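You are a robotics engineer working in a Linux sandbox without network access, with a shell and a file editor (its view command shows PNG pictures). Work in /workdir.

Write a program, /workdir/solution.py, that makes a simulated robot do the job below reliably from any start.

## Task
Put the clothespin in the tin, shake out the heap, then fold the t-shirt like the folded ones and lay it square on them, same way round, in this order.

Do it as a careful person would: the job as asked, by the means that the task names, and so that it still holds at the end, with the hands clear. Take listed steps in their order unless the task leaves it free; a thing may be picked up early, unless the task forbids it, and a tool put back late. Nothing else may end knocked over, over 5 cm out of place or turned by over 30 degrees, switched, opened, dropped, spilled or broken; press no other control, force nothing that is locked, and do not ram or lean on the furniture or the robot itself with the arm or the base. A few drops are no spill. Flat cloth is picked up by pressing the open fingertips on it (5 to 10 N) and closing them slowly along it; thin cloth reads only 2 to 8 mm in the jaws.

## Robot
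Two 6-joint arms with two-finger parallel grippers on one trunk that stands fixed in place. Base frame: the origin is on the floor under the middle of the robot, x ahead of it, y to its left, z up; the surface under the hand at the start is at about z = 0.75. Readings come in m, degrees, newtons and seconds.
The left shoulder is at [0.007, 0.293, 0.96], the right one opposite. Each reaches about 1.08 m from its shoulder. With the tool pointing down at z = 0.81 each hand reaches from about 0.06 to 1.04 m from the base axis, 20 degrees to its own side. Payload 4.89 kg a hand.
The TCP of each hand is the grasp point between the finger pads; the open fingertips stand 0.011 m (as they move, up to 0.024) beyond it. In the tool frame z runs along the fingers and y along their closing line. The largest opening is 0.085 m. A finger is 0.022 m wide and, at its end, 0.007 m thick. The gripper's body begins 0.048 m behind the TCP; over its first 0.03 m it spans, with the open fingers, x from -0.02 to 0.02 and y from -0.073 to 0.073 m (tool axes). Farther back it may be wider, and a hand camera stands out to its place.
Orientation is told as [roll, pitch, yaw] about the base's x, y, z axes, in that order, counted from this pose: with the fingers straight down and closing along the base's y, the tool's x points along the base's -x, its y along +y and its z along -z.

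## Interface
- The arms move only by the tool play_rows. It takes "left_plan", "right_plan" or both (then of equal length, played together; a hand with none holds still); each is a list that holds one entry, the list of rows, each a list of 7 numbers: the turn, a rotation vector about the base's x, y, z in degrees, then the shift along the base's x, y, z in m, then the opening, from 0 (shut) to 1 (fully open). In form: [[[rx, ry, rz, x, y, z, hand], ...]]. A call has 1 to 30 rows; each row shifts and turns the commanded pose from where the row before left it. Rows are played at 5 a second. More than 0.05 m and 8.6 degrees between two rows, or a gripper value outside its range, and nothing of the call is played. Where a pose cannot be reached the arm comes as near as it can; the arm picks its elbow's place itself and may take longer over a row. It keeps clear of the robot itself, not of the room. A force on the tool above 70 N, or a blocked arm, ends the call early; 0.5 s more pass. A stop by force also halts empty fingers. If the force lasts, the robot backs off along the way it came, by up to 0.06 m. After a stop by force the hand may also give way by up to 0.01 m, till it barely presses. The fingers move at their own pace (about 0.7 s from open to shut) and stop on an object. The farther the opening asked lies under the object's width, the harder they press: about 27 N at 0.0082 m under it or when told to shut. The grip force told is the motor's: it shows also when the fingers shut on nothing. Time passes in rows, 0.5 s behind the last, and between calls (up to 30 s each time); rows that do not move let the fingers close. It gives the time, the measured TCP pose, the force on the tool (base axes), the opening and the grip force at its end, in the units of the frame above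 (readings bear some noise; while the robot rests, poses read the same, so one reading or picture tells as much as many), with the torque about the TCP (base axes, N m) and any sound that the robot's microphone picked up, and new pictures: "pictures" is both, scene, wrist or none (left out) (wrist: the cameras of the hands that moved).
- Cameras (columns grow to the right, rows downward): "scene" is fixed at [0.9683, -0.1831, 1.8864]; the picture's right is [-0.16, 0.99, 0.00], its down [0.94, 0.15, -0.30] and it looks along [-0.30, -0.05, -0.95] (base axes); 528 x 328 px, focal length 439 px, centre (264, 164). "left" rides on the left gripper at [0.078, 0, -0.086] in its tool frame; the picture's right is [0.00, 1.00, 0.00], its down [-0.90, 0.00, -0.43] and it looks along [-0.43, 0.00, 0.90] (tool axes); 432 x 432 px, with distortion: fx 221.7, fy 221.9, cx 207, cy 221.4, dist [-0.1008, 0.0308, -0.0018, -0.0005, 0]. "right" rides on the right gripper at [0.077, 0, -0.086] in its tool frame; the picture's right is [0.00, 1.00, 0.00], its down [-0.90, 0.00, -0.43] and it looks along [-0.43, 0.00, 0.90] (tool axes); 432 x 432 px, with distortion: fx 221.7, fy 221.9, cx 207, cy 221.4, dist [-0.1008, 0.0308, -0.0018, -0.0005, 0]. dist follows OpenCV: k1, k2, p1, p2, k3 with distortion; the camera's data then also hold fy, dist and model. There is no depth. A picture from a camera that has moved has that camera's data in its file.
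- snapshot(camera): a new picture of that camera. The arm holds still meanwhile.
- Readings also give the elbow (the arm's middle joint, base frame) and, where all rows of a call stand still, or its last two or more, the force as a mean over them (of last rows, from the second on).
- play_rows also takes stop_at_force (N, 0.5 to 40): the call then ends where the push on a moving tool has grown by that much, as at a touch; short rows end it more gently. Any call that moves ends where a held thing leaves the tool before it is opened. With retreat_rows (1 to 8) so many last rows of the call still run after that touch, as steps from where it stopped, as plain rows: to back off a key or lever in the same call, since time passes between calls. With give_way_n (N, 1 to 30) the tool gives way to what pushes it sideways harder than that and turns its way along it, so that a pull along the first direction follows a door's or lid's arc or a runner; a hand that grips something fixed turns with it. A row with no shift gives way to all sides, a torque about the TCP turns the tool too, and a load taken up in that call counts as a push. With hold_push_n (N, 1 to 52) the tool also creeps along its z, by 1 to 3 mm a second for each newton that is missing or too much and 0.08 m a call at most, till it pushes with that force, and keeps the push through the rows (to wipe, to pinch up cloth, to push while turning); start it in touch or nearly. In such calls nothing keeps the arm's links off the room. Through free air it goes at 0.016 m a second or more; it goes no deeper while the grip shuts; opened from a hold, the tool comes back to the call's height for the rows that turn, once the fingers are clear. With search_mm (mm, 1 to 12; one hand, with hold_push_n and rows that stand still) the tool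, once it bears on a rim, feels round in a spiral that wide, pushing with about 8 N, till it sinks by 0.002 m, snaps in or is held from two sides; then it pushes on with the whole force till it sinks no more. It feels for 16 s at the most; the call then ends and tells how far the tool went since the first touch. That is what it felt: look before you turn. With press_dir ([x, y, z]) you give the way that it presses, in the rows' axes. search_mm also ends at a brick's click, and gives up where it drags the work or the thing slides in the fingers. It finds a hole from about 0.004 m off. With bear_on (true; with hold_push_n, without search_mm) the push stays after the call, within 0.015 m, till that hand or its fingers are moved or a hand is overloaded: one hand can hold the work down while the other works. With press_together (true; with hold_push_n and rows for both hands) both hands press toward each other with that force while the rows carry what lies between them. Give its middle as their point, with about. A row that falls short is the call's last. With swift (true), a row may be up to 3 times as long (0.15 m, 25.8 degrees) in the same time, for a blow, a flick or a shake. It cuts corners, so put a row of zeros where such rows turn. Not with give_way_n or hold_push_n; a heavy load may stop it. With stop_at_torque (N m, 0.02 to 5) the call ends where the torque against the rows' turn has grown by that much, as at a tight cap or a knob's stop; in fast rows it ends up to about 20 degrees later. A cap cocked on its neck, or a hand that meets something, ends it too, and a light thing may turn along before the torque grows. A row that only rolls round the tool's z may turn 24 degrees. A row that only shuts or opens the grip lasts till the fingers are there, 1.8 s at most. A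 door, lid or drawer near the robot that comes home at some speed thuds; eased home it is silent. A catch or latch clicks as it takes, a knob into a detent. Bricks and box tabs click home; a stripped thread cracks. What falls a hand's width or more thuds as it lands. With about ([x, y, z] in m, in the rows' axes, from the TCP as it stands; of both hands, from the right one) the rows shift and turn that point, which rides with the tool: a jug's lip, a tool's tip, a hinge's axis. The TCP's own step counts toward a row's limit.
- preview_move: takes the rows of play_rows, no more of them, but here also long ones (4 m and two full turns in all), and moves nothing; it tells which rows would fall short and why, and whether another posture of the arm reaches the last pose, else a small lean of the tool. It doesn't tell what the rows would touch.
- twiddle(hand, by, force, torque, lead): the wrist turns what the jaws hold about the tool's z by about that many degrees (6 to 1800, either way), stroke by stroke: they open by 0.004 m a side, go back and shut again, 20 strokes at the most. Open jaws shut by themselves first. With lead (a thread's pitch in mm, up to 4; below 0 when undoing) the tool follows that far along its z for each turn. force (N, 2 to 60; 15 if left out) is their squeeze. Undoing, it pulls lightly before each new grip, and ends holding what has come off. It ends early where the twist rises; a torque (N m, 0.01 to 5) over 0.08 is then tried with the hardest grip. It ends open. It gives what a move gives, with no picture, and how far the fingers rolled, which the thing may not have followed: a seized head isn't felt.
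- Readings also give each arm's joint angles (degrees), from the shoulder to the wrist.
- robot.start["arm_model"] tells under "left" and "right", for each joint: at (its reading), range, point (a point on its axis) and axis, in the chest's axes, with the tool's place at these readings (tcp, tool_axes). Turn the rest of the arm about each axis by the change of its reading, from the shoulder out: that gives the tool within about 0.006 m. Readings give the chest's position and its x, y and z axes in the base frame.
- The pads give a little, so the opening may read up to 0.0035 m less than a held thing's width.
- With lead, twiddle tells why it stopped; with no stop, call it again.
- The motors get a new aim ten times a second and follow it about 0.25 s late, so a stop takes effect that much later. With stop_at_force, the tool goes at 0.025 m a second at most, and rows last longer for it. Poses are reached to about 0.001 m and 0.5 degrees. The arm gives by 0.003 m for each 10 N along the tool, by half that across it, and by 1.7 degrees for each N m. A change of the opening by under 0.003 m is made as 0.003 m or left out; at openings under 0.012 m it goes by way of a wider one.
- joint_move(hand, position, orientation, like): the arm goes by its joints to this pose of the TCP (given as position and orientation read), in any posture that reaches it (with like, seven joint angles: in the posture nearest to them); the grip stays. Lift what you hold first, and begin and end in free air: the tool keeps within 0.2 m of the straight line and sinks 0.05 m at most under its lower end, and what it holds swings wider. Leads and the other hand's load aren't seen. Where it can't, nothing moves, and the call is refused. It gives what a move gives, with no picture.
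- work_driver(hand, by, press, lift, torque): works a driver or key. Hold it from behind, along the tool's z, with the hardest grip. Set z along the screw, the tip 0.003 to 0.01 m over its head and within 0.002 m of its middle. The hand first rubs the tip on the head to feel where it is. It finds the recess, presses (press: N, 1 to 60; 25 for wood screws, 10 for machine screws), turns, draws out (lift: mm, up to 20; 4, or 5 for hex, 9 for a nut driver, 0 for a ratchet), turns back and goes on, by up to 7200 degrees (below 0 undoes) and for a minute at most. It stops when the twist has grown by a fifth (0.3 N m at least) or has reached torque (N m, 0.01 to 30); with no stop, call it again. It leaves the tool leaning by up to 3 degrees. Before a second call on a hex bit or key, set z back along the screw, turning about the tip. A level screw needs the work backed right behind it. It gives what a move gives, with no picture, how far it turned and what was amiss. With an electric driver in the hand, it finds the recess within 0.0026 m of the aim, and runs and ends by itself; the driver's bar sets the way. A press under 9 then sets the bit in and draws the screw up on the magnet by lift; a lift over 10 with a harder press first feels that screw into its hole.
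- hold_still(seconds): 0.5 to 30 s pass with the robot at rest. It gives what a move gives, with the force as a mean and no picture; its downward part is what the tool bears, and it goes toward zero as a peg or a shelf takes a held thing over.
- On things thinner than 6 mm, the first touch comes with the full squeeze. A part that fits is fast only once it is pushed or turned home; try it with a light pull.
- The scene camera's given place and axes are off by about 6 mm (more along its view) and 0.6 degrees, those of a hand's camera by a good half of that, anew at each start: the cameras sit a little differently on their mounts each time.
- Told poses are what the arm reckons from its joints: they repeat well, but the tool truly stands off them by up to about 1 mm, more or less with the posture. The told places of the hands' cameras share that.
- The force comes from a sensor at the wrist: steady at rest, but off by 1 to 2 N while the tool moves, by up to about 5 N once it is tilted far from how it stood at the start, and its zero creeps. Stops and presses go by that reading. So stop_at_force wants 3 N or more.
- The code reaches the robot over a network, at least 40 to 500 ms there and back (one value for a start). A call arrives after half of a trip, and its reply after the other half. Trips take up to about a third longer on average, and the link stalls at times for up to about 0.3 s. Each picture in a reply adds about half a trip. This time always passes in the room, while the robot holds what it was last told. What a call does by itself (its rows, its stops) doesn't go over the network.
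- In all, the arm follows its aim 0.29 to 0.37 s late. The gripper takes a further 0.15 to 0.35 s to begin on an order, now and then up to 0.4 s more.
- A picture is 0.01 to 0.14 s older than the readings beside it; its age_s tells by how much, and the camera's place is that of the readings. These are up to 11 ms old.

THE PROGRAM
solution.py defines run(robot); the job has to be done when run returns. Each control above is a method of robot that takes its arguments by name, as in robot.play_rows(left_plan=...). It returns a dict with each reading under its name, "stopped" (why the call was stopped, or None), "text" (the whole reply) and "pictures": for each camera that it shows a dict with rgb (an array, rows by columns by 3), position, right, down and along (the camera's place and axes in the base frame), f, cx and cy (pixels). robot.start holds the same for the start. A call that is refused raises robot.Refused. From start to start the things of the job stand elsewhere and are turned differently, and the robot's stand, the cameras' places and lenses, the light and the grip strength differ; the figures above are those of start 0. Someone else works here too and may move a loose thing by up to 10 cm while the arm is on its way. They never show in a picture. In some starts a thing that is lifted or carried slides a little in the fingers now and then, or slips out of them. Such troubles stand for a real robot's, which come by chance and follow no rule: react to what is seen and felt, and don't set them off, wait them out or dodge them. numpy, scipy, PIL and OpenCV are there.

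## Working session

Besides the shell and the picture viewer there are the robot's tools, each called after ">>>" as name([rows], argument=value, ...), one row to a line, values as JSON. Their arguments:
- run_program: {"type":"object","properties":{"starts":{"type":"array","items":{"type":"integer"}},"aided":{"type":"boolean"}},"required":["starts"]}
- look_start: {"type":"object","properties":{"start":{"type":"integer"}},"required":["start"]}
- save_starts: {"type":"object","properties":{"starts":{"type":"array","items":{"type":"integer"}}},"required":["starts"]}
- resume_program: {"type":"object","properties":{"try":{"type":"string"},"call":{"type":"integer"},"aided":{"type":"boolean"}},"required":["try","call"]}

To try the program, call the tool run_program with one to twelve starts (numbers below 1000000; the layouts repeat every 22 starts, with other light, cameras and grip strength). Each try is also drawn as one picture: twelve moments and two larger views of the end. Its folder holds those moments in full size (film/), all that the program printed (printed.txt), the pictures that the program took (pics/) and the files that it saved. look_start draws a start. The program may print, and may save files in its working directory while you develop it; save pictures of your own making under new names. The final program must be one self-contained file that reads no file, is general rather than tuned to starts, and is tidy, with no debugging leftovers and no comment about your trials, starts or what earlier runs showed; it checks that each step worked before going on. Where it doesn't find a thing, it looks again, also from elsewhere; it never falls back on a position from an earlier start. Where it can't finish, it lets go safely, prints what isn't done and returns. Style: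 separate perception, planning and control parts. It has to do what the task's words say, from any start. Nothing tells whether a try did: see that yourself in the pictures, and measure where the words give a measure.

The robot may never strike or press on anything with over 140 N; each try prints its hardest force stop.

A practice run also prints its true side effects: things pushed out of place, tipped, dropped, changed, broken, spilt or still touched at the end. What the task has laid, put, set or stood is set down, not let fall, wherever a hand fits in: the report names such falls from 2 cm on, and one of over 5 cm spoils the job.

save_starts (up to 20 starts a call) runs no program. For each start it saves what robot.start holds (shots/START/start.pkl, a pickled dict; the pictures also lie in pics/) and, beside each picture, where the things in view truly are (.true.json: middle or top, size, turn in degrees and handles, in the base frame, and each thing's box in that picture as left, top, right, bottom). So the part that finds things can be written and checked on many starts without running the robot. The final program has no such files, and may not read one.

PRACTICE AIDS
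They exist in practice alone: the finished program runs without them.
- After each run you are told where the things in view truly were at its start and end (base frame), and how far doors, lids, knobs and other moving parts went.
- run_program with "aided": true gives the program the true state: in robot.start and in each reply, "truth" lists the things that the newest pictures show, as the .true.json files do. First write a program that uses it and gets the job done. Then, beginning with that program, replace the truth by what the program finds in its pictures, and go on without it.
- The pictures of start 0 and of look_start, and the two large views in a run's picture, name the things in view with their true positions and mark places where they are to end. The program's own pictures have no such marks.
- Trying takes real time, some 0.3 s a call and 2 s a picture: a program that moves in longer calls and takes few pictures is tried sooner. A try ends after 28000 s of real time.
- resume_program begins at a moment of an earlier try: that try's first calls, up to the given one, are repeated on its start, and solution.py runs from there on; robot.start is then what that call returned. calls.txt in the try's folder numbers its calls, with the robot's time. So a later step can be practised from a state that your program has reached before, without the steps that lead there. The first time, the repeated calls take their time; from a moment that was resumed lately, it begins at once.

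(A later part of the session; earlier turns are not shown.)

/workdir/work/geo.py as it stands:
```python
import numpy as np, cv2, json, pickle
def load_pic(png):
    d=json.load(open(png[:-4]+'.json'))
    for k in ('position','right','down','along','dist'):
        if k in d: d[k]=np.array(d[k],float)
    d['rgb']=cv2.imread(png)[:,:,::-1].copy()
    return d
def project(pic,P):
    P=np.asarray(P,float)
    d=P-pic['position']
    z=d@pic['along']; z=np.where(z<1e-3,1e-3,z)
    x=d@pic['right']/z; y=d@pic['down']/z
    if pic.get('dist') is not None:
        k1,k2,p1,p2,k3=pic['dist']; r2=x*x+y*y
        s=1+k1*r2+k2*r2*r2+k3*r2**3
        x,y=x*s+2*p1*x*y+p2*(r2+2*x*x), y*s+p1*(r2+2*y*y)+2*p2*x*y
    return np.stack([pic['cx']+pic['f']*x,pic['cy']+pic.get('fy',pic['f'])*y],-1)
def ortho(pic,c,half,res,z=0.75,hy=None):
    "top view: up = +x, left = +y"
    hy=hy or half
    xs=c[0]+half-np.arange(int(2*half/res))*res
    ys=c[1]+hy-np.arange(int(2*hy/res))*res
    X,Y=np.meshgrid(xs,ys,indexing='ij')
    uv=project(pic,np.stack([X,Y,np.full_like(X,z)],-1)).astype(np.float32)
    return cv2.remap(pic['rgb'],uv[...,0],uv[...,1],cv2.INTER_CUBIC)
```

```bash
cd /workdir && sed -n 800,1250p work/sol.py
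```

```text
            rows = self.rows(routes, 1.0, 150)[1]
            text = self.robot.preview_move(**{hand + "_plan": [r[:30].tolist()]
                                              for hand, r in rows.items()})["text"]
            if "fall short" not in text:
                return moves
        return None

    def follow(self, routes, step=0.045, turn=8.0, **options):
        """Takes the hands through their poses together; tells whether they got to the end."""
        paths, rows = self.rows(routes, step, turn)
        if step > 0.05:
            options["swift"] = True
        for first in range(0, max(map(len, rows.values())), 30):
            plans = {hand + "_plan": [r[first:first + 30].tolist()] for hand, r in rows.items()}
            self.reply = self.robot.play_rows(**plans, pictures="none", **options)
            arrived = not self.reply["stopped"]
            for hand, path in paths.items():
                aim = path[min(first + 30, len(path) - 1)]
                now = self.measured(hand, aim[GAP])
                arrived &= distance(now[:3], aim[:3]) < 0.015
                pressing = arrived and self.force(hand)[2] > 2.5
                self.sent[hand] = aim if pressing else now
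            if not arrived:
                return False
        return True

    def travel(self, goals):
        """Takes empty hands through free air, by way of their rests if there is no other way."""
        for _ in range(2):
            routes = plan_travel(self.sent, goals)
            if routes and self.follow(self.thinned(routes), 0.12, 22):
                return
            self.withdraw()
        raise Trouble("the hands cannot get there")

    def withdraw(self):
        """Takes the empty hands to their rests one at a time, whichever of them can move."""
        for hand in 2 * list(SIDE):
            rest = rest_pose(hand)
            if distance(self.sent[hand][:3], rest[:3]) > 0.02:
                self.follow({hand: nudged(hand, [raised(self.sent[hand])])})
                route = straight(self.sent[hand], rest, 6)
                route[:3, YAW] = self.sent[hand][YAW]
                self.follow({hand: nudged(hand, route)})

    def thinned(self, routes):
        """The routes without the poses that a swift row can skip."""
        last, keep = dict(self.sent), []
        count = len(next(iter(routes.values())))
        for index in range(count):
            ahead = [abs(route[min(index + 1, count - 1)] - last[hand])
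                     for hand, route in routes.items()]
            if index % 10 in (0, 8, 9) or any(np.linalg.norm(change[:3]) > 0.1
                                              or np.linalg.norm(change[3:6]) > 20
                                              for change in ahead):
                if any(abs(route[index] - last[hand]).max() > 1e-3 for hand, route in routes.items()):
                    keep.append(index)
                    last = {hand: route[index] for hand, route in routes.items()}
        return {hand: route[keep or [-1]] for hand, route in routes.items()}

    def look(self, target, height, hands=SIDE):
        hand, goal = plan_look(target, height, hands)
        self.travel({hand: goal, OTHER[hand]: rest_pose(OTHER[hand], target)})
        return self.view(hand)

    def feel_height(self, spot):
        """Touches down on the spot and gives its height over the table."""
        hand = min(SIDE, key=lambda hand: strain(hand, spot) + distance(spot, arm_base(hand)))
        above, below = nudged(hand, [pose(spot, height) for height in (0.11, 0)])
        self.travel({hand: above, OTHER[hand]: rest_pose(OTHER[hand], spot)})
        self.follow({hand: [below]}, stop_at_force=4)
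        height = self.measured(hand, OPEN)[2] - TABLE
        self.follow({hand: [above]})
        return height

    def holds(self, hand):
        return self.opening(hand) > 0.0012

    def pinch(self, moves):
        """Presses the open fingertips on the cloth and sweeps the outer one in."""
        goals = {hand: move.hover for hand, move in moves.items()}
        for hand, move in moves.items():
            goals.setdefault(OTHER[hand], rest_pose(OTHER[hand], move.carry[-1]))
        self.travel(goals)
        if not all(shows_edge(self.view(hand), move.grip) for hand, move in moves.items()):
            raise Trouble("the cloth is no longer where it was")
        empty = dict(moves)
        for attempt in range(3):
            inward = {hand: -0.004 * attempt * toward(move.grip.heading)
                      for hand, move in empty.items()}
            self.follow({hand: [moved(move.touch, inward[hand], up) for up in (0.015, 0.005, 0)]
                         for hand, move in empty.items()})
            routes = {}
            for hand, move in empty.items():
                up = np.clip((self.force(hand)[2] - 6.5 - 2 * attempt) * 0.00043, -0.003, 0.01)
                routes[hand] = straight(moved(move.touch, inward[hand], up),
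                                        moved(move.shut, inward[hand], up + 0.001), 3)
            self.follow(routes)
            empty = {hand: move for hand, move in empty.items() if not self.holds(hand)}
            if not empty:
                return
            self.follow({hand: [moved(move.shut, up=0.02), moved(move.touch, up=0.02)]
                         for hand, move in empty.items()})
        raise Trouble("the fingers do not get hold of the cloth")

    def carry(self, routes, step=0.04, **options):
        if not self.follow(routes, step, **options) or not all(map(self.holds, routes)):
            raise Trouble("the cloth slipped or the hands were held up")

    def pull_taut(self):
        """Parts the hands till the cloth between them pulls, then eases off; gives the span."""
        way = toward(heading(self.sent["left"] - self.sent["right"]))
        more = (0.52 - distance(self.sent["left"][:2], self.sent["right"][:2])) / 2
        self.follow({hand: [moved(self.sent[hand], SIDE[hand] * more * way)] for hand in SIDE},
                    stop_at_force=4)
        self.carry({hand: [moved(self.sent[hand], -SIDE[hand] * 0.01 * way)] for hand in SIDE})
        return distance(self.sent["left"][:2], self.sent["right"][:2])

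    def shake(self):
        self.carry({hand: [moved(self.sent[hand], up=up) for up in (-0.09, -0.09, 0, 0) * 2]
                    for hand in SIDE}, 0.14)

    def let_go(self):
        """Sets down whatever the hands hold and lifts them clear."""
        full = [hand for hand in SIDE if self.sent[hand][GAP] == 0 and self.holds(hand)]
        if full:
            self.follow({hand: [moved(self.sent[hand], up=TABLE + 0.015 - self.sent[hand][2])]
                         for hand in full}, stop_at_force=6)
        self.follow({hand: [moved(self.sent[hand], up=0.003, gap=0.04)] * 2
                     + [raised(self.sent[hand], 0.04)] for hand in SIDE})


# ----------------------------------------------------------------------------------------- job

class Job:
    LOOKOUTS = [(0.6, 0.0), (0.6, -0.45), (0.6, 0.45), (0.4, -0.3), (0.4, 0.6), (0.85, -0.3),
                (0.85, 0.3), (0.4, 0.1)]

    def __init__(self, robot):
        self.arms = Arms(robot)
        self.views = [View(robot.start["pictures"][hand], self.arms.opening(hand))
                      for hand in SIDE if hand in robot.start["pictures"]]
        self.shirt_at = None

    def locate(self, name, finder, height, near=None):
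        """Finds a thing and measures it from above; gives what was found and that view."""
        def middle(found):
            return found.centre if isinstance(found, Box) else found.mean(0)

        def sightings():
            if near is not None:
                yield near
            views = itertools.chain(self.views[:-5:-1], (self.look(np.array(spot), 0.55)
                                                         for spot in self.LOOKOUTS))
            for view in views:
                found = finder(view, np.add(view.picture["position"][:2], (0.1, 0)), 0.6)
                if found is not None:
                    yield middle(found)

        for spot in sightings():
            for rise in (0, 0.1):
                view = self.look(spot, height + rise)
                found = finder(view, spot, 0.42)
                if found is not None and (rise or distance(middle(found), spot) < 0.08):
                    return found, view
                spot = spot if found is None else middle(found)
        raise Trouble(name + " is nowhere to be seen")

    def look(self, spot, height):
        self.views.append(self.arms.look(spot, height))
        return self.views[-1]

    def see_shirt(self, height=0.52, level=0.002):
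        points, view = self.locate("the t-shirt", lambda *where: find_shirt(*where, level), height,
                                   self.shirt_at)
        self.shirt_at = points.mean(0)
        return points, view

    def attempt(self, step, tries):
        """Repeats a step till it gives a result; after trouble the hands let go first."""
        reason = "it does not work out"
        for _ in range(tries):
            try:
                result = step()
                if result:
                    return result
            except (Trouble, self.arms.robot.Refused) as trouble:
                print("trouble:", trouble)
                reason = trouble
                self.arms.let_go()
        raise Trouble(reason)

    def put_peg_in_tin(self):
        arms = self.arms
        tin, view = self.locate("the tin", find_tin, 0.33)
        if shows_peg_in(view, tin):
            return True
        peg, _ = self.locate("the clothespin", find_peg, 0.33)
        for _ in range(4):
            hand, take, put = plan_peg(peg, tin)
            arms.travel({hand: moved(take, up=0.09, gap=OPEN),
                         OTHER[hand]: rest_pose(OTHER[hand], peg.centre)})
            expected, peg = peg, find_peg(arms.view(hand), peg.centre, 0.2)
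            if peg is None:
                peg, _ = self.locate("the clothespin", find_peg, 0.33, expected.centre)
            elif distance(peg.centre, expected.centre) < 0.015:
                break
        else:
            raise Trouble("the clothespin does not stay in its place")
        take[:2] = peg.centre
        arms.follow({hand: [moved(take, up=0.025)]})
        arms.follow({hand: [take]}, stop_at_force=8)
        arms.follow({hand: [moved(take, gap=0)]})
        if not 0.01 < arms.opening(hand) < 0.025:
            raise Trouble("the fingers missed the clothespin")
        arms.carry({hand: nudged(hand, [moved(take, up=0.055, gap=0), moved(put, up=0.2)])})
        tin = find_tin(arms.view(hand), tin.centre, 0.25) or tin
        put[:2] = tin.centre
        put[YAW] += wrap(tin.angle - put[YAW], 180)
        arms.carry({hand: [moved(put, up=0.06), moved(put, up=0.035)]})
        arms.follow({hand: [moved(put, up=-0.002)]}, stop_at_force=5)
        arms.follow({hand: [moved(arms.sent[hand], gap=0.032)]})
        arms.follow({hand: [moved(put, up=0.08, gap=0.032)]})
        tin, view = self.locate("the tin", find_tin, 0.33, tin.centre)
        return shows_peg_in(view, tin)

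    def survey(self):
        """Measures the pile and maps the free table between it and the heap."""
        first = len(self.views)
        self.pile, _ = self.locate("the pile", find_pile, 0.38)
        self.pile_top = self.arms.feel_height(self.pile.centre)
        print("pile", self.pile, self.pile_top)
        self.see_shirt(0.45)
        between = self.shirt_at + np.outer((0.6, 0.3), self.pile.centre - self.shirt_at)
        for spot in between:
            self.look(spot + (0.2, 0), 0.5)
        self.floorplan = Floorplan(self.views[first:], between.mean(0))

    def hang_and_lay(self, moves):
        arms = self.arms
        arms.pinch(moves)
        arms.carry({hand: move.carry[:HANG + 1] for hand, move in moves.items()})
        ends = [moves[hand].carry[-1, :2] for hand in SIDE]
        wider = (arms.pull_taut() - distance(*ends)) * toward(heading(ends[0] - ends[1]))
        arms.shake()
        shifts = {hand: SIDE[hand] * wider / 2 for hand in SIDE}
        arms.carry({hand: nudged(hand, moved(move.carry[HANG + 1:], shifts[hand]))
                    for hand, move in moves.items()}, 0.048)
        self.shirt_at = np.mean([move.carry[[-3, -1], :2] for move in moves.values()], (0, 1))
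        arms.follow({hand: nudged(hand, moved(move.leave, shifts[hand]))
                     for hand, move in moves.items()})

    def move_cloth(self, plans, step=0.035):
        moves = self.arms.first_in_reach(plans)
        if not moves:
            raise Trouble("the hands do not reach the cloth")
        self.arms.pinch(moves)
        self.arms.carry({hand: move.carry for hand, move in moves.items()}, step)
        self.arms.follow({hand: move.leave for hand, move in moves.items()})

    def open_out(self):
        """Gives the shirt's axes and points if it lies flat on its face; else works toward that."""
        points, view = self.see_shirt()
        found = find_hem(points)
        if found:
            hem, *corners = found
            face_up = shows_print(view, points)
            body = fit_box(points, hem.angle, (0.08, 0.52))
            print("body", body, "area", len(points) * 0.003 ** 2, face_up)
            if not face_up and body.length > 1.17 * body.width and body.width > 0.29:
                return Axes(body.centre, body.angle), points
            plans = plan_hang_by_hem(hem, corners, face_up, self.floorplan)
        else:
            plans = plan_hang_by_ends(points, self.floorplan)
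        moves = self.arms.first_in_reach(plans)
        if moves:
            self.hang_and_lay(moves)
        else:
            self.move_cloth(plan_tug(points, self.floorplan))
        return None

    def fold(self):
        body, points = self.attempt(self.open_out, 8)
        half_width = self.pile.width / 2 + 0.005
        for side in (1, -1):
            for _ in range(3):
                self.move_cloth(plan_side_fold(points, body, side, half_width))
                points, _ = self.see_shirt(level=0.008)
                if np.percentile(side * body.local(points)[1], 99.7) < half_width + 0.014:
                    break
            else:
                raise Trouble("a side does not stay folded")
        strip = fit_box(points, body.angle)
        print("strip", strip)
        self.move_cloth(plan_cross_fold(points, strip, self.pile.length + 0.022))
        self.shirt_at = Axes(strip.centre, strip.angle).at(-0.12)
        points, _ = self.see_shirt(0.42, 0.015)
        packet = fit_box(points, strip.angle + 180)
        print("packet", packet)
        return packet

    def stack(self, packet):
        pile, _ = self.locate("the pile", find_pile, 0.38, self.pile.centre)
        print("pile", pile)
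        self.move_cloth(plan_stacking(packet, pile, self.pile_top), 0.03)
        self.shirt_at = pile.centre
        points, _ = self.see_shirt(0.42, self.pile_top + 0.015)
        print("laid", fit_box(points, pile.angle))


def run(robot):
    job = Job(robot)
    job.attempt(job.put_peg_in_tin, 4)
    job.survey()
    job.stack(job.fold())
    job.arms.travel({hand: rest_pose(hand) for hand in SIDE})
```

```bash
cd /workdir && cat work/ed.py work/q.sh work/wrap_exp.py work/wrap_sol.py && echo ---- && cat work/exp.py && echo ---- && cat work/harness.py && echo ---- && cat work/seq.py work/zoom.py work/sh.py && ls runs | tail -30
```

```text
class Ed:
    def __init__(s,p='/workdir/work/sol.py'): s.p=p; s.s=open(p).read()
    def rep(s,a,b,n=1):
        assert s.s.count(a)>=1 and (n==0 or s.s.count(a)==n),(a,s.s.count(a))
        s.s=s.s.replace(a,b)
    def between(s,a,b,new):
        assert s.s.count(a)==1,(a,s.s.count(a))
        i=s.s.index(a); j=s.s.index(b,i) if b else len(s.s); s.s=s.s[:i]+new+s.s[j:]
    def save(s): open(s.p,'w').write(s.s)
#!/bin/bash
for d in "$@"; do for f in /workdir/runs/$d*/log.txt; do echo "== $(basename $(dirname $f))"; grep -v '^#\|^      T\|^  File\|^    [ a-z~^]*[a-z~^]\|^Traceback\|^Fri\|^Sat\|^$' $f | sed 's/np.float64//g; s/array//g; s/\(\.[0-9][0-9][0-9]\)[0-9]*/\1/g' | cut -c1-170; grep 'STOP' $f | grep -v 'pull_taut\|feel_h\|put_peg' | cut -c1-220; done; done
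import sys; sys.path.insert(0,'/workdir/work')
import harness, exp
def run(robot): harness.launch(robot, exp.run)
import sys; sys.path.insert(0,'/workdir/work')
import harness, sol
def run(robot): harness.launch(robot, sol.run)
----
import sol, numpy as np, os, json, fcntl, cv2
from sol import *
def take():
    with open('/workdir/work/queue.txt','r+') as f:
        fcntl.flock(f,fcntl.LOCK_EX); L=f.read().strip().split('\n'); f.seek(0); f.truncate(); f.write('\n'.join(L[1:])+'\n')
    return L[0]
shots=[]
def snap(arms,cam):
    im=arms.robot.snapshot(camera=cam)['pictures'][cam]['rgb']; shots.append(cv2.resize(im[:,:,::-1],(432,432))); cv2.imwrite('shots.png',np.hstack(shots))
def watch(arms,target,z,frm):
    opts=[]
    for a in range(-60,61,10):
      for lean in(80,70,60,50):
        for d in(0.25,0.3,0.2,0.36):
          for yo in(0,180,90,-90):
            way=toward(frm+a); xy=target+d*way
            p=pose(xy,z-TABLE+d/np.tan(np.radians(lean)),unwound('left',xy,frm+a+yo),-way*lean,OPEN)
            opts.append((abs(a)/30+(80-lean)/20+abs(d-0.25)*10+abs(yo)/200,p))
    for c,p in sorted(opts,key=lambda o:o[0]):
        if not Postures('left',p[None]).fits[0]: continue
        r=plan_travel(arms.sent,{'left':p})
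        if r: arms.follow(arms.thinned(r),0.12,22); return
def transfer(arms,packet,pile,gv=0.0,head=0,depth=0.04,hang=0.245,side=True,end_lean=32,turn_sign=-1,top=0.042,**k):
    """gv: across offset of edge point; head: heading off the fold normal"""
    S,T=Axes(packet.centre,packet.angle),Axes(pile.centre,pile.angle)
    edge=np.array([-packet.length/2,gv]); out=toward(180+head); g=edge-depth*out
    grip=Grip(S.at(*g),packet.angle+180+head,depth,(0,),0.002)
    turn=wrap(pile.angle-packet.angle); 
    plans=[]
    for turn in turn+np.array([0,360,-360]):
        if abs(turn)>270: continue
        back=-toward(grip.heading); back2=-toward(grip.heading+turn); goal=T.at(*(g+0.008*out)); f=hang/0.245
        lift=[pose(grip.point+s*back*f,h*f,grip.heading,gap=0) for s,h in((0.015,0.055),(0.065,0.125),(0.1,0.29))]
        lay=[pose(goal+s*f*back2,top+(h*f if s else h),grip.heading+turn,l*back2*end_lean/32,0) for s,h,l in((0.21,0.245,0),(0.21,0.195,0),(0.135,0.14,10),(0.045,0.06,22),(0,0.02,32))]
        poses=np.vstack([lift,straight(lift[-1],lay[0],8),lay[1:]])
        plans.append(plan_pinches([(grip,Route(poses,np.zeros(len(poses))))],[('right',)]))
    import heapq
    moves=arms.first_in_reach(heapq.merge(*plans,key=lambda p:p[0])); m=moves['right']
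    arms.pinch(moves)
    arms.carry({'right':m.carry[:3]},0.035)
    watch(arms,m.carry[2,:2],0.92,75); snap(arms,'left')
    arms.carry({'right':m.carry[3:11]},0.035)
    watch(arms,np.array([0.62,-0.45]),0.92,100); snap(arms,'left')
    arms.carry({'right':m.carry[11:13]},0.035); snap(arms,'left')
    arms.carry({'right':m.carry[13:]},0.035); snap(arms,'left')
    arms.release({'right':m.carry},0.045)
def run(robot):
    line=take(); sol.print('variant',line); arms=Arms(robot)
    packet=Box(np.array([0.53,-0.14]),183.0,0.2165,0.1835); pile=Box(np.array([0.552,-0.514]),7.5,0.214,0.177)
    eval(line)
    v=arms.look(pile.centre,0.36,['right']); shots.append(v.picture['rgb'][:,:,::-1]); cv2.imwrite('shots.png',np.hstack(shots))
    p=find_shirt(v,pile.centre,0.4,0.06); sol.print('laid',fit_box(p,pile.angle),len(p)*9e-6)
def tr2(arms,packet,pile,lift,lay,depth=0.04,top=0.042,off=0.0,look=True,step=0.035,cut=-2):
    """lift/lay: (s,h,lean); s>0 toward the collar, from the grip point"""
    import heapq
    S,T=Axes(packet.centre,packet.angle),Axes(pile.centre,pile.angle)
    grip=Grip(S.at(depth-packet.length/2),packet.angle+180,depth,(0,),0.002)
    plans=[]
    for turn in wrap(pile.angle-packet.angle)+np.array([0,360,-360]):
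        if abs(turn)>270: continue
        a,b=toward(packet.angle),toward(pile.angle); goal=T.at(depth-0.008-packet.length/2+off)
        up=[pose(grip.point+s*a,h,grip.heading,l*a,0) for s,h,l in lift]
        dn=[pose(goal+s*b+sum(v)*toward(pile.angle+90),top+h,grip.heading+turn,l*b,0) for s,h,l,*v in lay]
        mid=straight(up[-1],dn[0],8)
        for p in mid: p[LEAN]=np.hypot(*up[-1][LEAN])*toward(p[YAW]+180)
        poses=np.vstack([up,mid[:-1],dn])
        plans.append(plan_pinches([(grip,Route(poses,np.zeros(len(poses))))],[('right',)]))
    moves=arms.first_in_reach(heapq.merge(*plans,key=lambda p:p[0])); m=moves['right']; n=len(lift)
    sol.print(np.hypot(*m.carry[:,LEAN].T).round())
    arms.pinch(moves)
    arms.carry({'right':m.carry[:n]},step)
    arms.carry({'right':m.carry[n:n+8]},step)
    if look: watch(arms,np.array([0.62,-0.45]),0.92,100); snap(arms,'left')
    arms.carry({'right':m.carry[n+8:cut]},step); look and snap(arms,'left')
    arms.carry({'right':m.carry[cut:]},step); look and snap(arms,'left')
    arms.release({'right':m.carry},0.045)
def top(arms,at):
    v=arms.look(at,0.36,['right']); shots.append(v.picture['rgb'][:,:,::-1]); cv2.imwrite('shots.png',np.hstack(shots))
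    p=find_shirt(v,at,0.4,0.015); return p
def twist(arms,packet,force=10,by=-180,gap=0.08):
    y0=packet.angle-90
    p=pose(packet.centre,0.0,y0,gap=gap)
    arms.travel({'right':moved(p,up=0.06),'left':rest_pose('left')})
    arms.follow({'right':[moved(p,up=0.02)]}); arms.follow({'right':[moved(p,up=-0.01)]},stop_at_force=force)
    q=arms.sent['right'].copy(); q[YAW]+=by
    arms.follow({'right':[q]},turn=8); arms.follow({'right':[moved(q,up=0.08)]})
    b=fit_box(top(arms,packet.centre),packet.angle+by); sol.print('twisted',b); return b
def drag(arms,packet,pile,h=0.085,lean=30,depth=0.035,along=0.0,step=0.035):
    S=Axes(packet.centre,packet.angle); sg=1 if toward(packet.angle+90)[1]<0 else -1
    grip=Grip(S.at(along,sg*(packet.width/2-depth)),packet.angle+sg*90,depth,(0,),0.002)
    T=Axes(pile.centre,pile.angle); goal=T.at(along*np.sign(toward(packet.angle)[0]),-(packet.width/2-depth+0.008)); yaw=grip.heading+wrap(pile.angle-90-grip.heading)
    b=toward(pile.angle+90)
    poses=[pose(grip.point+0.01*toward(grip.heading),0.04,grip.heading,-lean/2*toward(grip.heading),0)]+[pose(goal+s*b,z,yaw,lean*b,0) for s,z in((0.24,h),(0.15,h),(0.1,h),(0.04,0.042+0.035),(0,0.042+0.022))]
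    moves=arms.first_in_reach(plan_pinches([(grip,Route(np.array(poses),np.zeros(6)))],[('right',)])); m=moves['right']
    arms.pinch(moves)
    for a,c in((0,2),(2,3),(3,4),(4,6)):
        arms.carry({'right':m.carry[a:c]},step)
        if a==0: watch(arms,np.array([0.52,-0.3]),0.84,40)
        snap(arms,'left')
    arms.release({'right':m.carry},0.045)
def uturn(arms,packet,pile,h=0.095,lean=10,depth=0.04,ell=0.13,low=0.03,second=90,step=0.03,tw=False):
    S=Axes(packet.centre,packet.angle); T=Axes(pile.centre,pile.angle); a=packet.length/2-depth
    grip=Grip(S.at(-a),packet.angle+180,depth,(0,),0.002); a+=0.008
    h0=wrap(grip.heading); grip=grip._replace(heading=h0)
    def P(axle,hd,z,l=lean): return pose(axle+ell*toward(hd),z,hd,-l*toward(hd),0)
    A0=S.at(ell-a); hend=pile.angle-180; hmid=pile.angle-90
    A1=T.at(ell-a) if second else T.at(0,ell-a)
    hd=heading(A1-A0); hd=hmid+wrap(hd-hmid)
    poses=[P(A0,x,low) for x in np.linspace(h0,hd,5)]
    way=toward(hd); edge=distance(A0,A1)
    d=(T.local(A0+ell*way)[1]-0.09)     # room before the pile
    poses+=[P(A0+way*max(0,d-0.09),hd,h),P(A0+way*(d+0.03),hd,h),P(A0+way*(d+0.1),hd,0.042+low+0.01),P(A1,hd,0.042+low)]
    n=len(poses)
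    if second: poses+=[P(A1,x,0.042+low) for x in np.linspace(hd,hend,5)[1:]]
    poses.append(moved(poses[-1],0.006*toward(poses[-1][YAW]),0.02-low)); poses[-1][LEAN]=-30*toward(poses[-1][YAW])
    moves=arms.first_in_reach(plan_pinches([(grip,Route(np.array(poses),np.zeros(len(poses))))],[('right',)])); m=moves['right']
    arms.pinch(moves)
    arms.carry({'right':m.carry[:6]},step); watch(arms,np.array([0.55,-0.38]),0.83,30); snap(arms,'left')
    arms.carry({'right':m.carry[6:7]},step); snap(arms,'left')
    arms.carry({'right':m.carry[7:n]},step); snap(arms,'left')
    arms.carry({'right':m.carry[n:]},step)
    arms.release({'right':m.carry},0.045)
    if tw:
        v=arms.look(pile.centre,0.36,['right']); shots.append(v.picture['rgb'][:,:,::-1])
        b=fit_box(find_shirt(v,pile.centre,0.4,0.06),pile.angle+90); sol.print('across',b)
        p=pose(b.centre,0.042,b.angle+90,gap=0.08); p[YAW]=wrap(p[YAW],180)
        arms.travel({'right':moved(p,up=0.06)})
        arms.follow({'right':[moved(p,up=0.02)]}); arms.follow({'right':[moved(p,up=-0.01)]},stop_at_force=10)
        q=arms.sent['right'].copy(); q[YAW]+=1.05*wrap(pile.angle-b.angle); q[:2]=pile.centre
        arms.follow({'right':[q]}); arms.follow({'right':[moved(q,up=0.08)]})
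def twist2(arms,packet,pile,force=10,gap=0.08,across=0):
    by=wrap(pile.angle-packet.angle)*1.04; T=Axes(pile.centre,pile.angle)
    p=pose(packet.centre,0.0,wrap(packet.angle+90+across,180),gap=gap)
    if abs(p[YAW]+by)>120: p[YAW]-=180*np.sign(p[YAW]+by)
    arms.travel({'right':moved(p,up=0.06),'left':rest_pose('left')})
    arms.follow({'right':[moved(p,up=0.012),moved(p,up=0.001)]})
    p=moved(p,up=0.001+(arms.force('right')[2]-force)*0.00043)
    q=p.copy(); q[YAW]+=by; q[:2]=T.at(0,T.local(packet.centre)[1])
    arms.follow({'right':[p,q]},turn=8); arms.follow({'right':[moved(q,up=0.08)]})
    b=fit_box(top(arms,q[:2]),pile.angle); sol.print('twisted',b); return b
def sideturn(arms,packet,pile,h=0.11,lean=-10,depth=0.042,along=-0.005,ell=0.14,low=0.022,step=0.03):
    S=Axes(packet.centre,packet.angle); T=Axes(pile.centre,pile.angle); a=packet.width/2-depth
    grip=Grip(S.at(along,-a),wrap(packet.angle-90),depth,(0,),0.002); a+=0.008; h0=grip.heading; h1=pile.angle-90
    def P(axle,hd,z,l=lean): return pose(axle+ell*toward(hd),z,hd,-l*toward(hd),0)
    A0=S.at(along,ell-a); v=max(T.local(A0)[1],0.09+0.14+ell); A1=T.at(along,v)
    poses=[P(A0+(A1-A0)*t,h0+(h1-h0)*t,low,0) for t in np.linspace(0,1,9)]
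    poses+=[pose(T.at(along,s-a),z,h1,-lean*toward(h1),0) for s,z in((0.22,h),(0.15,h),(0.09,h),(0.035,0.042+0.04),(0,0.042+0.022))]
    m=arms.first_in_reach(plan_pinches([(grip,Route(np.array(poses),np.zeros(len(poses))))],[('right',)]))['right']
    arms.pinch({'right':m})
    arms.carry({'right':m.carry[:5]},step); watch(arms,np.array([0.52,-0.25]),0.84,40); snap(arms,'left')
    for a,c in((5,9),(9,11),(11,14)):
        arms.carry({'right':m.carry[a:c]},step); snap(arms,'left')
    arms.release({'right':m.carry},0.045)
def lift(arms,prof,packet=None,pile=None,step=0.03,cuts=(10,11,12)):
    packet=packet or Box(np.array([0.667,-0.1105]),184.4,0.229,0.188); pile=pile or Box(np.array([0.74,-0.475]),5.8,0.212,0.174)
    sol.STACK_PROFILE=prof
    m=arms.first_in_reach(plan_stacking(packet,pile,0.042))['right']
    arms.pinch({'right':m})
    arms.carry({'right':m.carry[:9]},step); watch(arms,pile.centre+(0,0.1),0.86,130); snap(arms,'left')
    for a,c in zip((9,)+cuts,cuts+(99,)):
        arms.carry({'right':m.carry[a:c]},step)
        if c<99: snap(arms,'left')
    arms.follow({'right':m.leave})
    return pile
def run(robot):
    line=take(); sol.print('variant',line); arms=Arms(robot)
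    pile=eval(line)
    if pile is None: return
    v=arms.look(pile.centre,0.36,['right']); shots.append(v.picture['rgb'][:,:,::-1]); cv2.imwrite('shots.png',np.hstack(shots))
    p=find_shirt(v,pile.centre,0.4,0.06); sol.print('laid',fit_box(p,pile.angle),len(p)*9e-6)
def shk(arms,pats,lay=True):
    base={h:arms.sent[h].copy() for h in SIDE}
    for h in SIDE: base[h][GAP]=0; arms.sent[h][GAP]=0
    for pat in pats:
        R={}
        for h in SIDE:
            P=np.array([(0,0,0)]+list(pat),float)*[1,SIDE[h],1]; R[h+'_plan']=[np.c_[np.zeros((len(pat),3)),np.diff(P,axis=0),np.zeros(len(pat))].tolist()]
        arms.reply=arms.robot.play_rows(**R,swift=True,pictures='wrist')
        shots.append(cv2.resize(arms.robot.snapshot(camera='scene')['pictures']['scene']['rgb'][:,:,::-1],(432,432)))
    if lay:
        arms.carry({h:[moved(base[h],(s,0),z-0.43) for s,z in((-0.1,0.33),(-0.09,0.26),(0.07,0.07),(0.22,0.02))] for h in SIDE},0.048)
        arms.follow({h:leaving([moved(arms.sent[h],(-0.1,0)),arms.sent[h]],0.04) for h in SIDE})
        v=arms.look(np.array([0.6,-0.12]),0.5,['right']); shots.append(v.picture['rgb'][:,:,::-1]); cv2.imwrite('shots.png',np.hstack(shots))
Z=(0,0,0)
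V=[(0,0,0.05),(0,0,0.05),(0,0,-0.095),(0,0,-0.095)]*3+[Z]
H=[(0.07,0,0),(0.07,0,0),(-0.07,0,0),(-0.07,0,0)]*3+[Z]
IO=[(0,-0.1,0),(0,-0.1,0),Z,Z]*3
----
import sys, time, os, traceback, builtins, re, shutil
import numpy as np
import sol
np.set_printoptions(suppress=True,precision=3,linewidth=200)
def log(*a):
    with open('log.txt','a') as f: builtins.print(*a,file=f)
def start_no():
    m=re.search(r'start(\d+)',os.getcwd()); return int(m.group(1)) if m else -1
class Proxy:
    def __init__(s,r): s._r=r; s._n=0; s.start=r.start; s.Refused=r.Refused; s._t0=time.time(); s.truth={}; s._seen={}
    def __getattr__(s,name):
        f=getattr(s._r,name)
        def call(**kw):
            t=time.time(); s._n+=1
            who='<'.join(fr.name for fr in traceback.extract_stack()[::-1][1:5] if fr.name not in('follow','<genexpr>','<lambda>','attempt','sightings'))
            try: r=f(**kw)
            except s.Refused as e: log('#%d REFUSED'%s._n,who,e); raise
            if name=='play_rows':
                hs=[h for h in('left','right') if h+'_plan' in kw]
                log('#%d %.1f w%.0f n%d'%(s._n,r['t'],time.time()-t,len(kw[hs[0]+'_plan'][0])),who,*['%s %s %s F%s o%.4f'%(h[0].upper(),np.round(r[h+'_position'],3).tolist(),np.round(r[h+'_orientation']).astype(int).tolist(),r[h+'_force'],r[h+'_opening']) for h in hs],'STOP '+r['stopped'] if r['stopped'] else '')
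                for l in r['text'].split('\n'):
                    if (':' not in l[:28] or 'reach' in l or l.startswith('sound')) and 'allow a turn' not in l and l.strip(): log('      >',l[:230])
            elif name=='preview_move': log('#%d preview w%.1f'%(s._n,time.time()-t),r['text'][:600].replace('\n',' | '))
            else: log('#%d'%s._n,name,kw,who)
            for x in r.get('truth') or []:
                k=x['name']
                if k=='folded t-shirt' and x['centre'][2]<0.77: continue
                s.truth[k]=x
                if k=='blue t-shirt': d=(x['own_corners'],'neck',x['neck'],'open',x['lies_open'],'top',x['top_z'],'box',x['corners'])
                elif k in('clothespin','tin','folded t-shirt'): d=(x['centre'],x['yaw'])
                else: continue
                if s._seen.get(k)!=d: s._seen[k]=d; log('      T',k,*d)
            return r
        return call
def launch(robot,fn):
    shutil.copy('/workdir/work/sol.py','sol_copy.txt'); sol.print=lambda *a: log('  *',*a)
    p=Proxy(robot); log(time.ctime())
    try: fn(p)
    except Exception: log(traceback.format_exc())
    log('END',time.ctime(),'wall %.0f'%(time.time()-p._t0))
----
"seq.py run [first last]: the shirt as seen in each look"
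import sys,glob,re; sys.path.insert(0,'/workdir/work')
from geo import *; from montage import montage; import sol
ims=[];lab=[]
half=0.3
for a in sys.argv[1:]:
    a,*rg=a.split(':'); d=glob.glob('/workdir/runs/'+a+'*')[0]; L=[]
    snaps=[l for l in open(d+'/log.txt') if 'snapshot' in l]
    fs=[f for f in sorted(glob.glob(d+'/pics/*.png')) if '/000_' not in f]
    for f,l in zip(fs[-len(snaps):],snaps):
        if 'locate' not in l: continue
        p=load_pic(f)
        try: v=sol.View(p,0.085)
        except Exception: continue
        al=p['along']; c=(p['position']+al*(0.75-p['position'][2])/al[2])[:2]-(0.13,0)
        pts=sol.find_shirt(v,c,0.45)
        if pts is None or np.linalg.norm(pts.mean(0)-c)>0.25: continue
        c=np.round((pts.min(0)+pts.max(0))/2,2)
        L.append((ortho(p,c,half,0.002,0.755)[:,:,::-1].copy(),'%s %s %.2f %.2f'%(d[-3:],l.split()[0],*c)))
    L=L[slice(*[int(x) if x else None for x in rg])] if rg else L
    ims+=[x[0] for x in L]; lab+=[x[1] for x in L]
cv2.imwrite('/workdir/work/o.png',montage(ims,5,1,lab))
"zoom.py z png..."
import sys,glob; sys.path.insert(0,'/workdir/work')
from geo import *; from montage import montage; import sol
ims=[];lab=[]
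for a in sys.argv[1:]:
    run,k,z=a.split(':'); z=float(z); f=sorted(glob.glob('/workdir/runs/'+run+'*/pics/*.png'))[int(k)]
    p=load_pic(f); v=sol.View(p,0.085); al=p['along']; c=(p['position']+al*(0.75-p['position'][2])/al[2])[:2]-(0.13,0)
    pts=sol.find_shirt(v,c,0.45,z); c=np.round((pts.min(0)+pts.max(0))/2,2) if pts is not None else c
    im=ortho(p,c,0.16,0.001,0.75+z)[:,:,::-1].copy(); im=np.clip(im*(190/np.percentile(im,90)),0,255).astype(np.uint8)
    ims.append(im); lab.append('%s %s %.2f %.2f'%(run,k,*c))
cv2.imwrite('/workdir/work/o.png',montage(ims,min(5,len(ims)),1,lab))
import cv2,numpy as np,sys,glob
ims=[]
for d in sys.argv[1:]:
    d=glob.glob('/workdir/runs/'+d+'*')[0]; print(d,''.join(l[:200] for l in open(d+'/log.txt') if l[0]!='#' and not l.startswith('      T') and not l.startswith('Fri') and not l.startswith('Sat')),[l for l in open(d+'/log.txt') if 'T blue' in l][-1:])
    try: im=cv2.imread(d+'/shots.png'); ims.append(np.hstack([im[:300,k*432+66:k*432+396] for k in range(im.shape[1]//432)]))
    except Exception: pass
w=max(i.shape[1] for i in ims); cv2.imwrite('/workdir/work/o.png',np.vstack([np.pad(i,((0,0),(0,w-i.shape[1]),(0,0))) for i in ims]))
013_start121
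014_start113
014_start118
014_start121
015_start118
016_start118
017_start118
018_start118
019_start118
020_start118
021_start118
022_start118
023_start118
024_start118
025_start118
026_start118
027_start118
028_start118
029_start118
030_start118
031_start118
032_start3
033_start111
033_start119
033_start130
033_start135
033_start140
033_start143
034_start143
035_start140
```

```bash
cd /workdir && cat work/plantest.py && cat work/layouts.py | head -60 && ls work && ls runs/034* runs/033_start143 | head -60
```

```text
import sys; sys.path.insert(0,'/workdir/work')
import sol, pickle, numpy as np, time, cv2
from layouts import *
from clutter import things
from sol import *
np.set_printoptions(suppress=True,precision=2,linewidth=200)
def poly_points(P):
    lo=P.min(0)-0.01; n=((P.max(0)+0.01-lo)/0.003).astype(int)
    m=cv2.fillPoly(np.zeros(n,np.uint8),[np.round((P-lo)/0.003)[:,::-1].astype(np.int32)],1)
    return np.argwhere(m)*0.003+lo
fixed={}
for s in range(22):
    e=np.array(edges(truth(s)))
    for (n,_),o in things(s).items():
        if n not in('blue t-shirt','folded t-shirt','tin','peg tin','clothespin'): fixed[(n,tuple(np.round((o-e).mean(0),2)))]=o-e
def rect(t):
    a=Axes(np.array(t.get('centre',t.get('top'))[:2]),t['yaw']); l,w=t['size'][0]/2+0.003,t['size'][1]/2+0.003
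    return np.array([a.at(l,w),a.at(l,-w),a.at(-l,-w),a.at(-l,w)])
def floorplan(s):
    th=truth(s); e=np.array(edges(th)); f=Floorplan.__new__(Floorplan); c=e+[0.22,-0.5]
    t=np.arange(-0.65,0.65,0.004); xy=np.stack(np.meshgrid(c[0]+t,c[1]+t,indexing='ij'),-1)
    free=((xy[...,0]>e[0])&(xy[...,1]<e[1])&(xy[...,0]<e[0]+0.6)&(xy[...,1]>e[1]-1.25)).astype(np.uint8)
    th['folded t-shirt'].setdefault('size',[0.189,0.229])
    for o in [o+e for o in fixed.values()]+[rect(th['folded t-shirt']),rect(th['peg tin'])]:
        cv2.fillPoly(free,[np.round((o-xy[0,0])/0.004)[:,::-1].astype(np.int32)],0)
    room=cv2.distanceTransform(free,cv2.DIST_L2,5)*0.004
    f.xy,f.step=xy[::2,::2],0.008; f.crowding=(np.clip(1-room/0.035,0,1)**2)[::2,::2]; return f,th,e
v=View(pickle.load(open('/workdir/shots/8/start.pkl','rb'))['pictures']['left'],0.085); heap8=find_shirt(v,[0.5,0.25],0.3)
def heap(th):
    def ax(t): A,B=np.array(t['own_corners'])[2:,:2]; return Axes(B,heading(A-B))
    s,w=ax(truth(8)['blue t-shirt']).local(heap8); return ax(th['blue t-shirt']).at(s[:,None],w[:,None])
def shape(site,half,other=None):
    return poly_points(np.array([site.at(s,v) for s,v in half]+[site.at(s,-v) for s,v in (other or half)[::-1]]))
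FLAT=[(0,0.16),(0.25,0.16),(0.245,0.185),(0.3,0.222),(0.385,0.16),(0.417,0.06)]; STRIP=[(0,0.093),(0.41,0.093),(0.422,0.06)]
def first(p):
    for c,m in p: return m
def show(name,m):
    if not m: return name+':FAIL'
    return name+':'+'/'.join('%s%+.0f,l%.0f'%(h[0],wrap(heading(x.touch-x.shut)-x.grip.heading),np.hypot(*x.shut[4:6]))+',e%.0f'%np.hypot(*x.carry[:,4:6].T).max() for h,x in m.items())
def site_of(m,s):
    a,b=m['left'].carry[-1,:2],m['right'].carry[-1,:2]; ax=Axes((a+b)/2,heading(a-b)-90); return Axes(ax.at(-s),ax.angle)
if __name__=='__main__':
  for s in map(int,sys.argv[1:]) if len(sys.argv)>1 else range(22):
    t0=time.time(); f,th,e=floorplan(s); out=[]
    pts=heap(th); m=first(plan_hang_by_ends(pts,f))
    if not m:
        out.append(show('tug',first(plan_tug(pts,f)))); site=choose_site(f,SLEEVE_OUTLINE,SLEEVE_SPOTS,0)[0]
    else: site=site_of(m,0.22); out.append(show('L1',m))
    out.append('%s%+.0f'%(site.origin-e,site.angle))
    hem,*cs=find_hem(shape(site,[(0,0.16),(0.15,0.16),(0.22,0.22),(0.24,0.16)]))
    m=first(plan_hang_by_hem(hem,cs,False,f))
    if m: site=site_of(m,0.03); out.append(show('L2',m)+' far%.2f'%site.local(m['left'].carry[5,:2])[0])
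    else: out.append('L2:FAIL'); site=choose_site(f,FLAT_OUTLINE,FLAT_SPOTS,0)[0]
    out.append('%s%+.0f'%(site.origin-e,site.angle))
    for side in(1,-1): out.append(show('S%d'%side,first(plan_side_fold(shape(site,FLAT),site,side,0.093))))
    pts=shape(site,STRIP); out.append(show('X',first(plan_cross_fold(pts,fit_box(pts,site.angle),0.236))))
    T=th['folded t-shirt']; pile=Box(np.array(T['centre'][:2]),T['yaw']+90,0.213,0.177)
    out.append(show('T',first(plan_stacking(Box(site.at(0.07),site.angle+180,0.232,0.187),pile,0.042))))
    P=th['clothespin'];N=th['peg tin']
    h,a,b=plan_peg(Box(np.array(P['centre'][:2]),P['yaw'],0,0),Box(np.array(N['top'][:2]),N['yaw'],0,0)); out.append('peg:%s,l%.0f'%(h[0],np.hypot(*a[4:6])))
    print(s,*out,'%.0fs'%(time.time()-t0),flush=True)
import json,numpy as np
def truth(s):
    th={}
    for st in (s,s+22,s+44):
      for c in ['left','right','scene']:
        try: t=json.load(open(f'/workdir/shots/{st}/pics/000_{c}.true.json'))['things']
        except FileNotFoundError: continue
        for x in t:
            k=x['name']
            if k=='folded t-shirt' and x['centre'][2]<0.77: k='low'
            th.setdefault(k,x)
    if s==3: th.setdefault('folded t-shirt',dict(centre=[0.35,-0.34,0.78],yaw=-88))
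    th['s']=s
    return th
def edges(th):
    if th['s']==11: return 0.59,0.405
    if 'sponge' in th: c=th['sponge']['centre']; return c[0]-0.33,c[1]+0.055
    c=th['blue t-shirt']['centre']; return round((c[0]-0.125-0.04)/0.05)*0.05+0.04, round((c[1]+0.13)/0.05)*0.05+0.005
__pycache__
clutter.py
ed.py
ed1.py
ed2.py
exp.py
fp.py
geo.py
harness.py
kin.py
last.sh
layouts.py
lib.py
m.png
m1.png
m2.png
montage.py
o.png
o2.png
plantest.py
probe.pkl
probe.py
q.sh
queue.txt
seq.py
sh.py
sol.py
sol_v1.py
sol_v2.py
t1.py
t2.py
t3.py
t4.py
t5.py
t6.py
t7.py
t8.py
t9.py
top.py
wrap_exp.py
wrap_sol.py
zoom.py
runs/033_start143:
calls.txt
film
film.png
log.txt
pics
printed.txt
sol_copy.txt
solution.py

runs/034_start143:
calls.txt
film
film.png
log.txt
pics
printed.txt
shots.png
sol_copy.txt
solution.py
```

```bash
cd /workdir && python3 work/sh.py 029 030 031 034 2>&1 | cut -c1-400
```

```text
/workdir/runs/029_start118   * variant tr2(arms,packet,pile._replace(angle=187.5),[(-0.0,0.04,5),(0.02,0.1,8),(0.07,0.18,8),(0.1,0.26,8)],[(0.16,0.22,8),(0.16,0.185,8),(0.12,0.14,8),(0.04,0.065,10),(0,0.02,25)],off=-0.012)
  * [ 5.  8.  8.  8.  8.  8.  8.  8.  8.  8.  8.  8.  8.  8. 10. 25.]
  * laid Box(centre=array([ 0.563, -0.51 ]), angle=np.float64(0.9851807779081551), length=np.float64(0.2029897971793434), width=np.float64(0.1682631672254507)) 0.033624
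END Fri Dec 25 18:13:38 2026 wall 138
 []
/workdir/runs/030_start118   * variant drag(arms,twist2(arms,packet,pile),pile,h=0.115,lean=-10,depth=0.042,along=-0.005)
      > stopped in row 2 (right hand): the held thing left the tool; the commanded pose is now the measured one
  * twisted Box(centre=array([ 0.511, -0.144]), angle=np.float64(9.82978067296806), length=np.float64(0.21363371289665578), width=np.float64(0.18125552035499237))
  * laid Box(centre=array([ 0.55 , -0.513]), angle=np.float64(8.851950379333386), length=np.float64(0.21161712638630487), width=np.float64(0.1777949124928247)) 0.036837
END Fri Dec 25 18:19:36 2026 wall 216
 []
/workdir/runs/031_start118   * variant sideturn(arms,packet,pile)
  * laid Box(centre=array([ 0.551, -0.512]), angle=np.float64(9.619596418204441), length=np.float64(0.20541779145680394), width=np.float64(0.18298275380825493)) 0.037053
END Fri Dec 25 18:23:41 2026 wall 194
 []
/workdir/runs/034_start143   * variant lift(arms,((0.24,0.06),(0.19,0.13),(0.11,0.135),(0.05,0.09),(0.015,0.05),(0,0.022)),cuts=(11,12,13))
  * laid Box(centre=array([ 0.721, -0.455]), angle=np.float64(9.235682414985963), length=np.float64(0.20830092782263662), width=np.float64(0.19010857032408024)) 0.038493
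END Fri Dec 25 19:17:28 2026 wall 147
 ['      T blue t-shirt [[0.781, -0.411, 0.804], [0.788, -0.503, 0.808], [0.73, -0.524, 0.808], [0.722, -0.378, 0.785]] neck [0.818, -0.432, 0.793] open 0.29 top 0.84 box [[0.838, -0.531, 0.793], [0.811, -0.336, 0.777], [0.613, -0.388, 0.782], [0.644, -0.566, 0.803]]\n']
```

View /workdir/work/o.png

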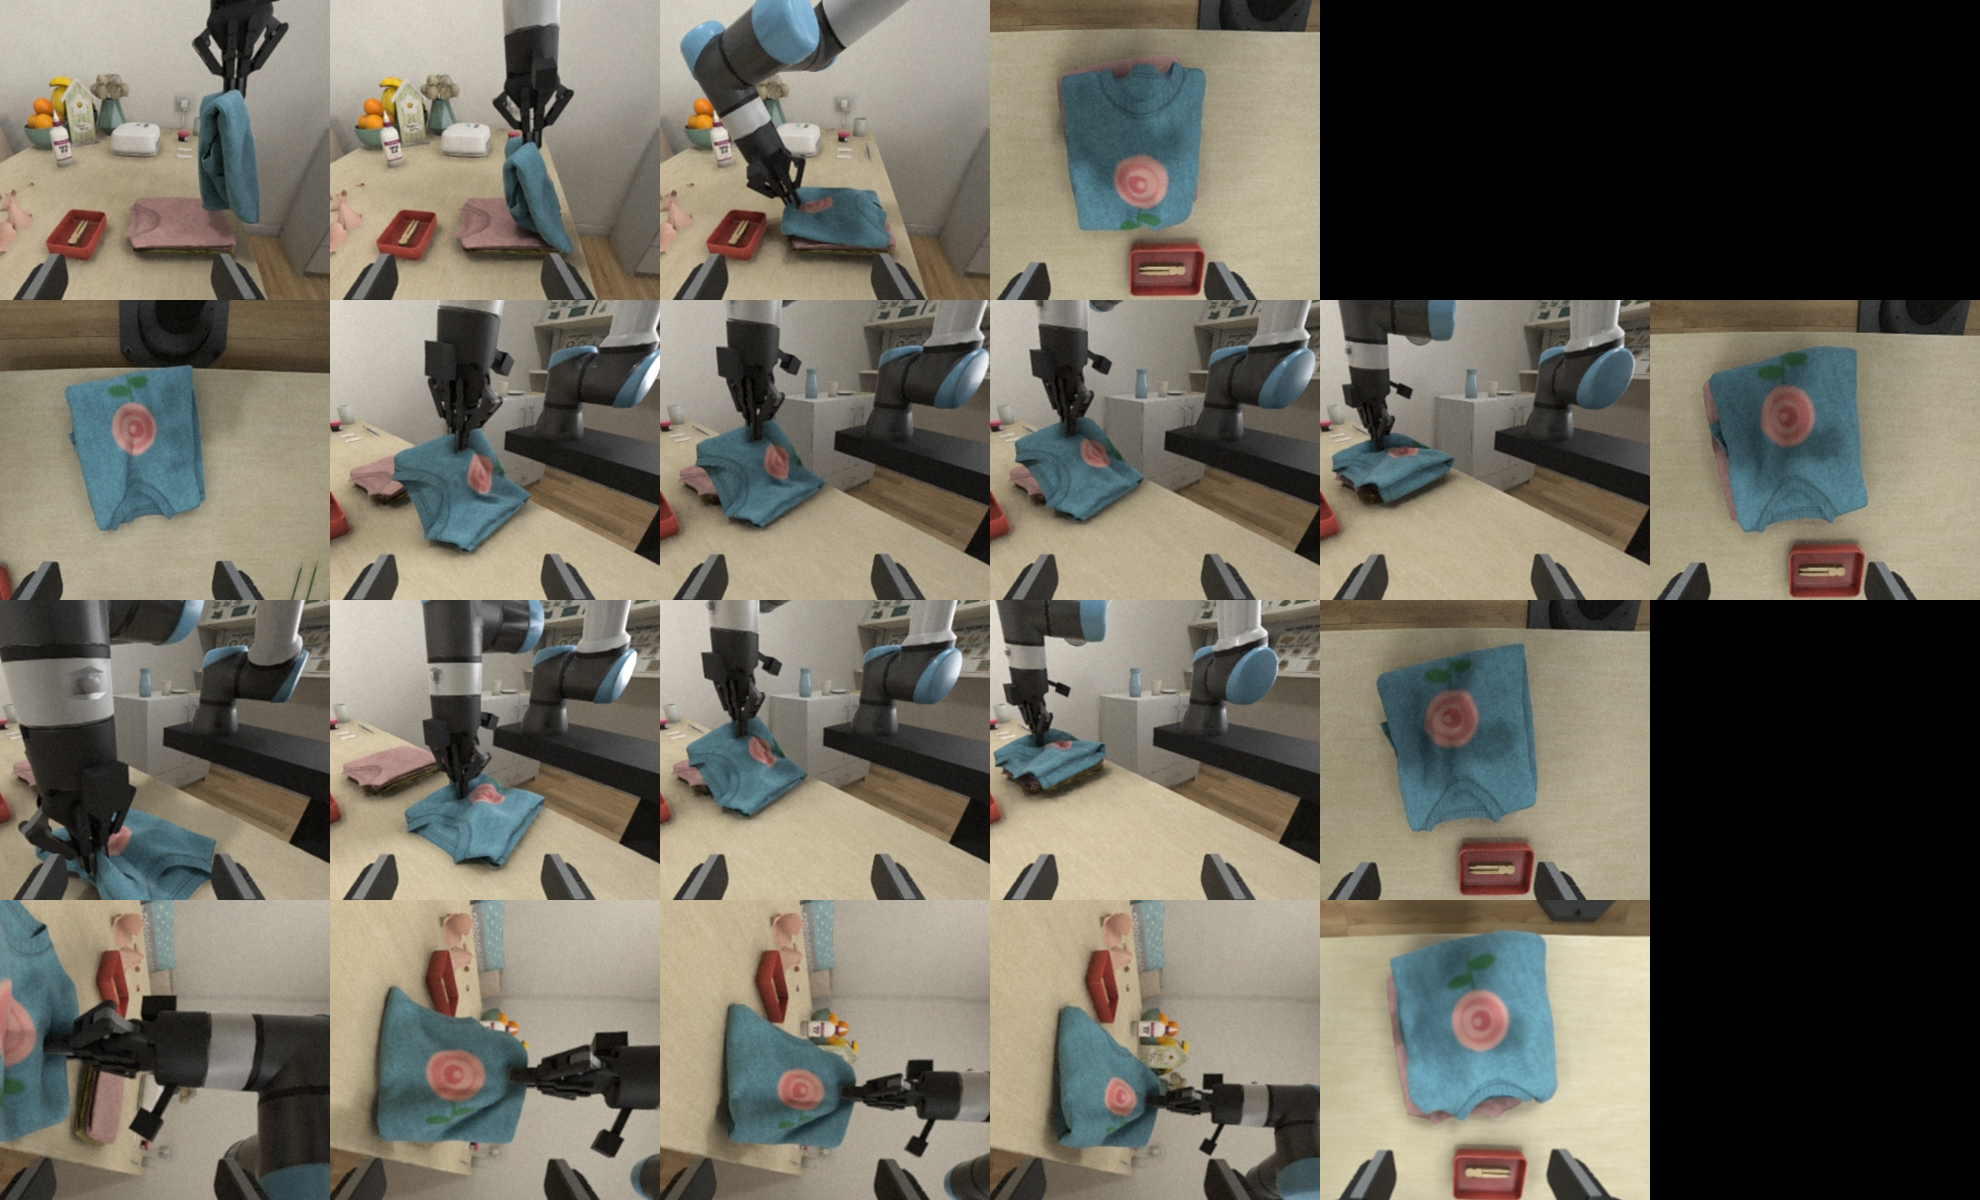

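```bash
cd /workdir && python3 work/zoom.py 029:-1:0.055 030:-1:0.055 031:-1:0.055 034:-1:0.055 && cat runs/034_start143/log.txt | grep 'T folded' | tail -2; grep -n "T blue" runs/032_start3/log.txt | tail -3 | cut -c1-330
```

```text
      T folded t-shirt [0.748, -0.482, 0.781] -85.0
      T folded t-shirt [0.749, -0.486, 0.781] -84.0
```

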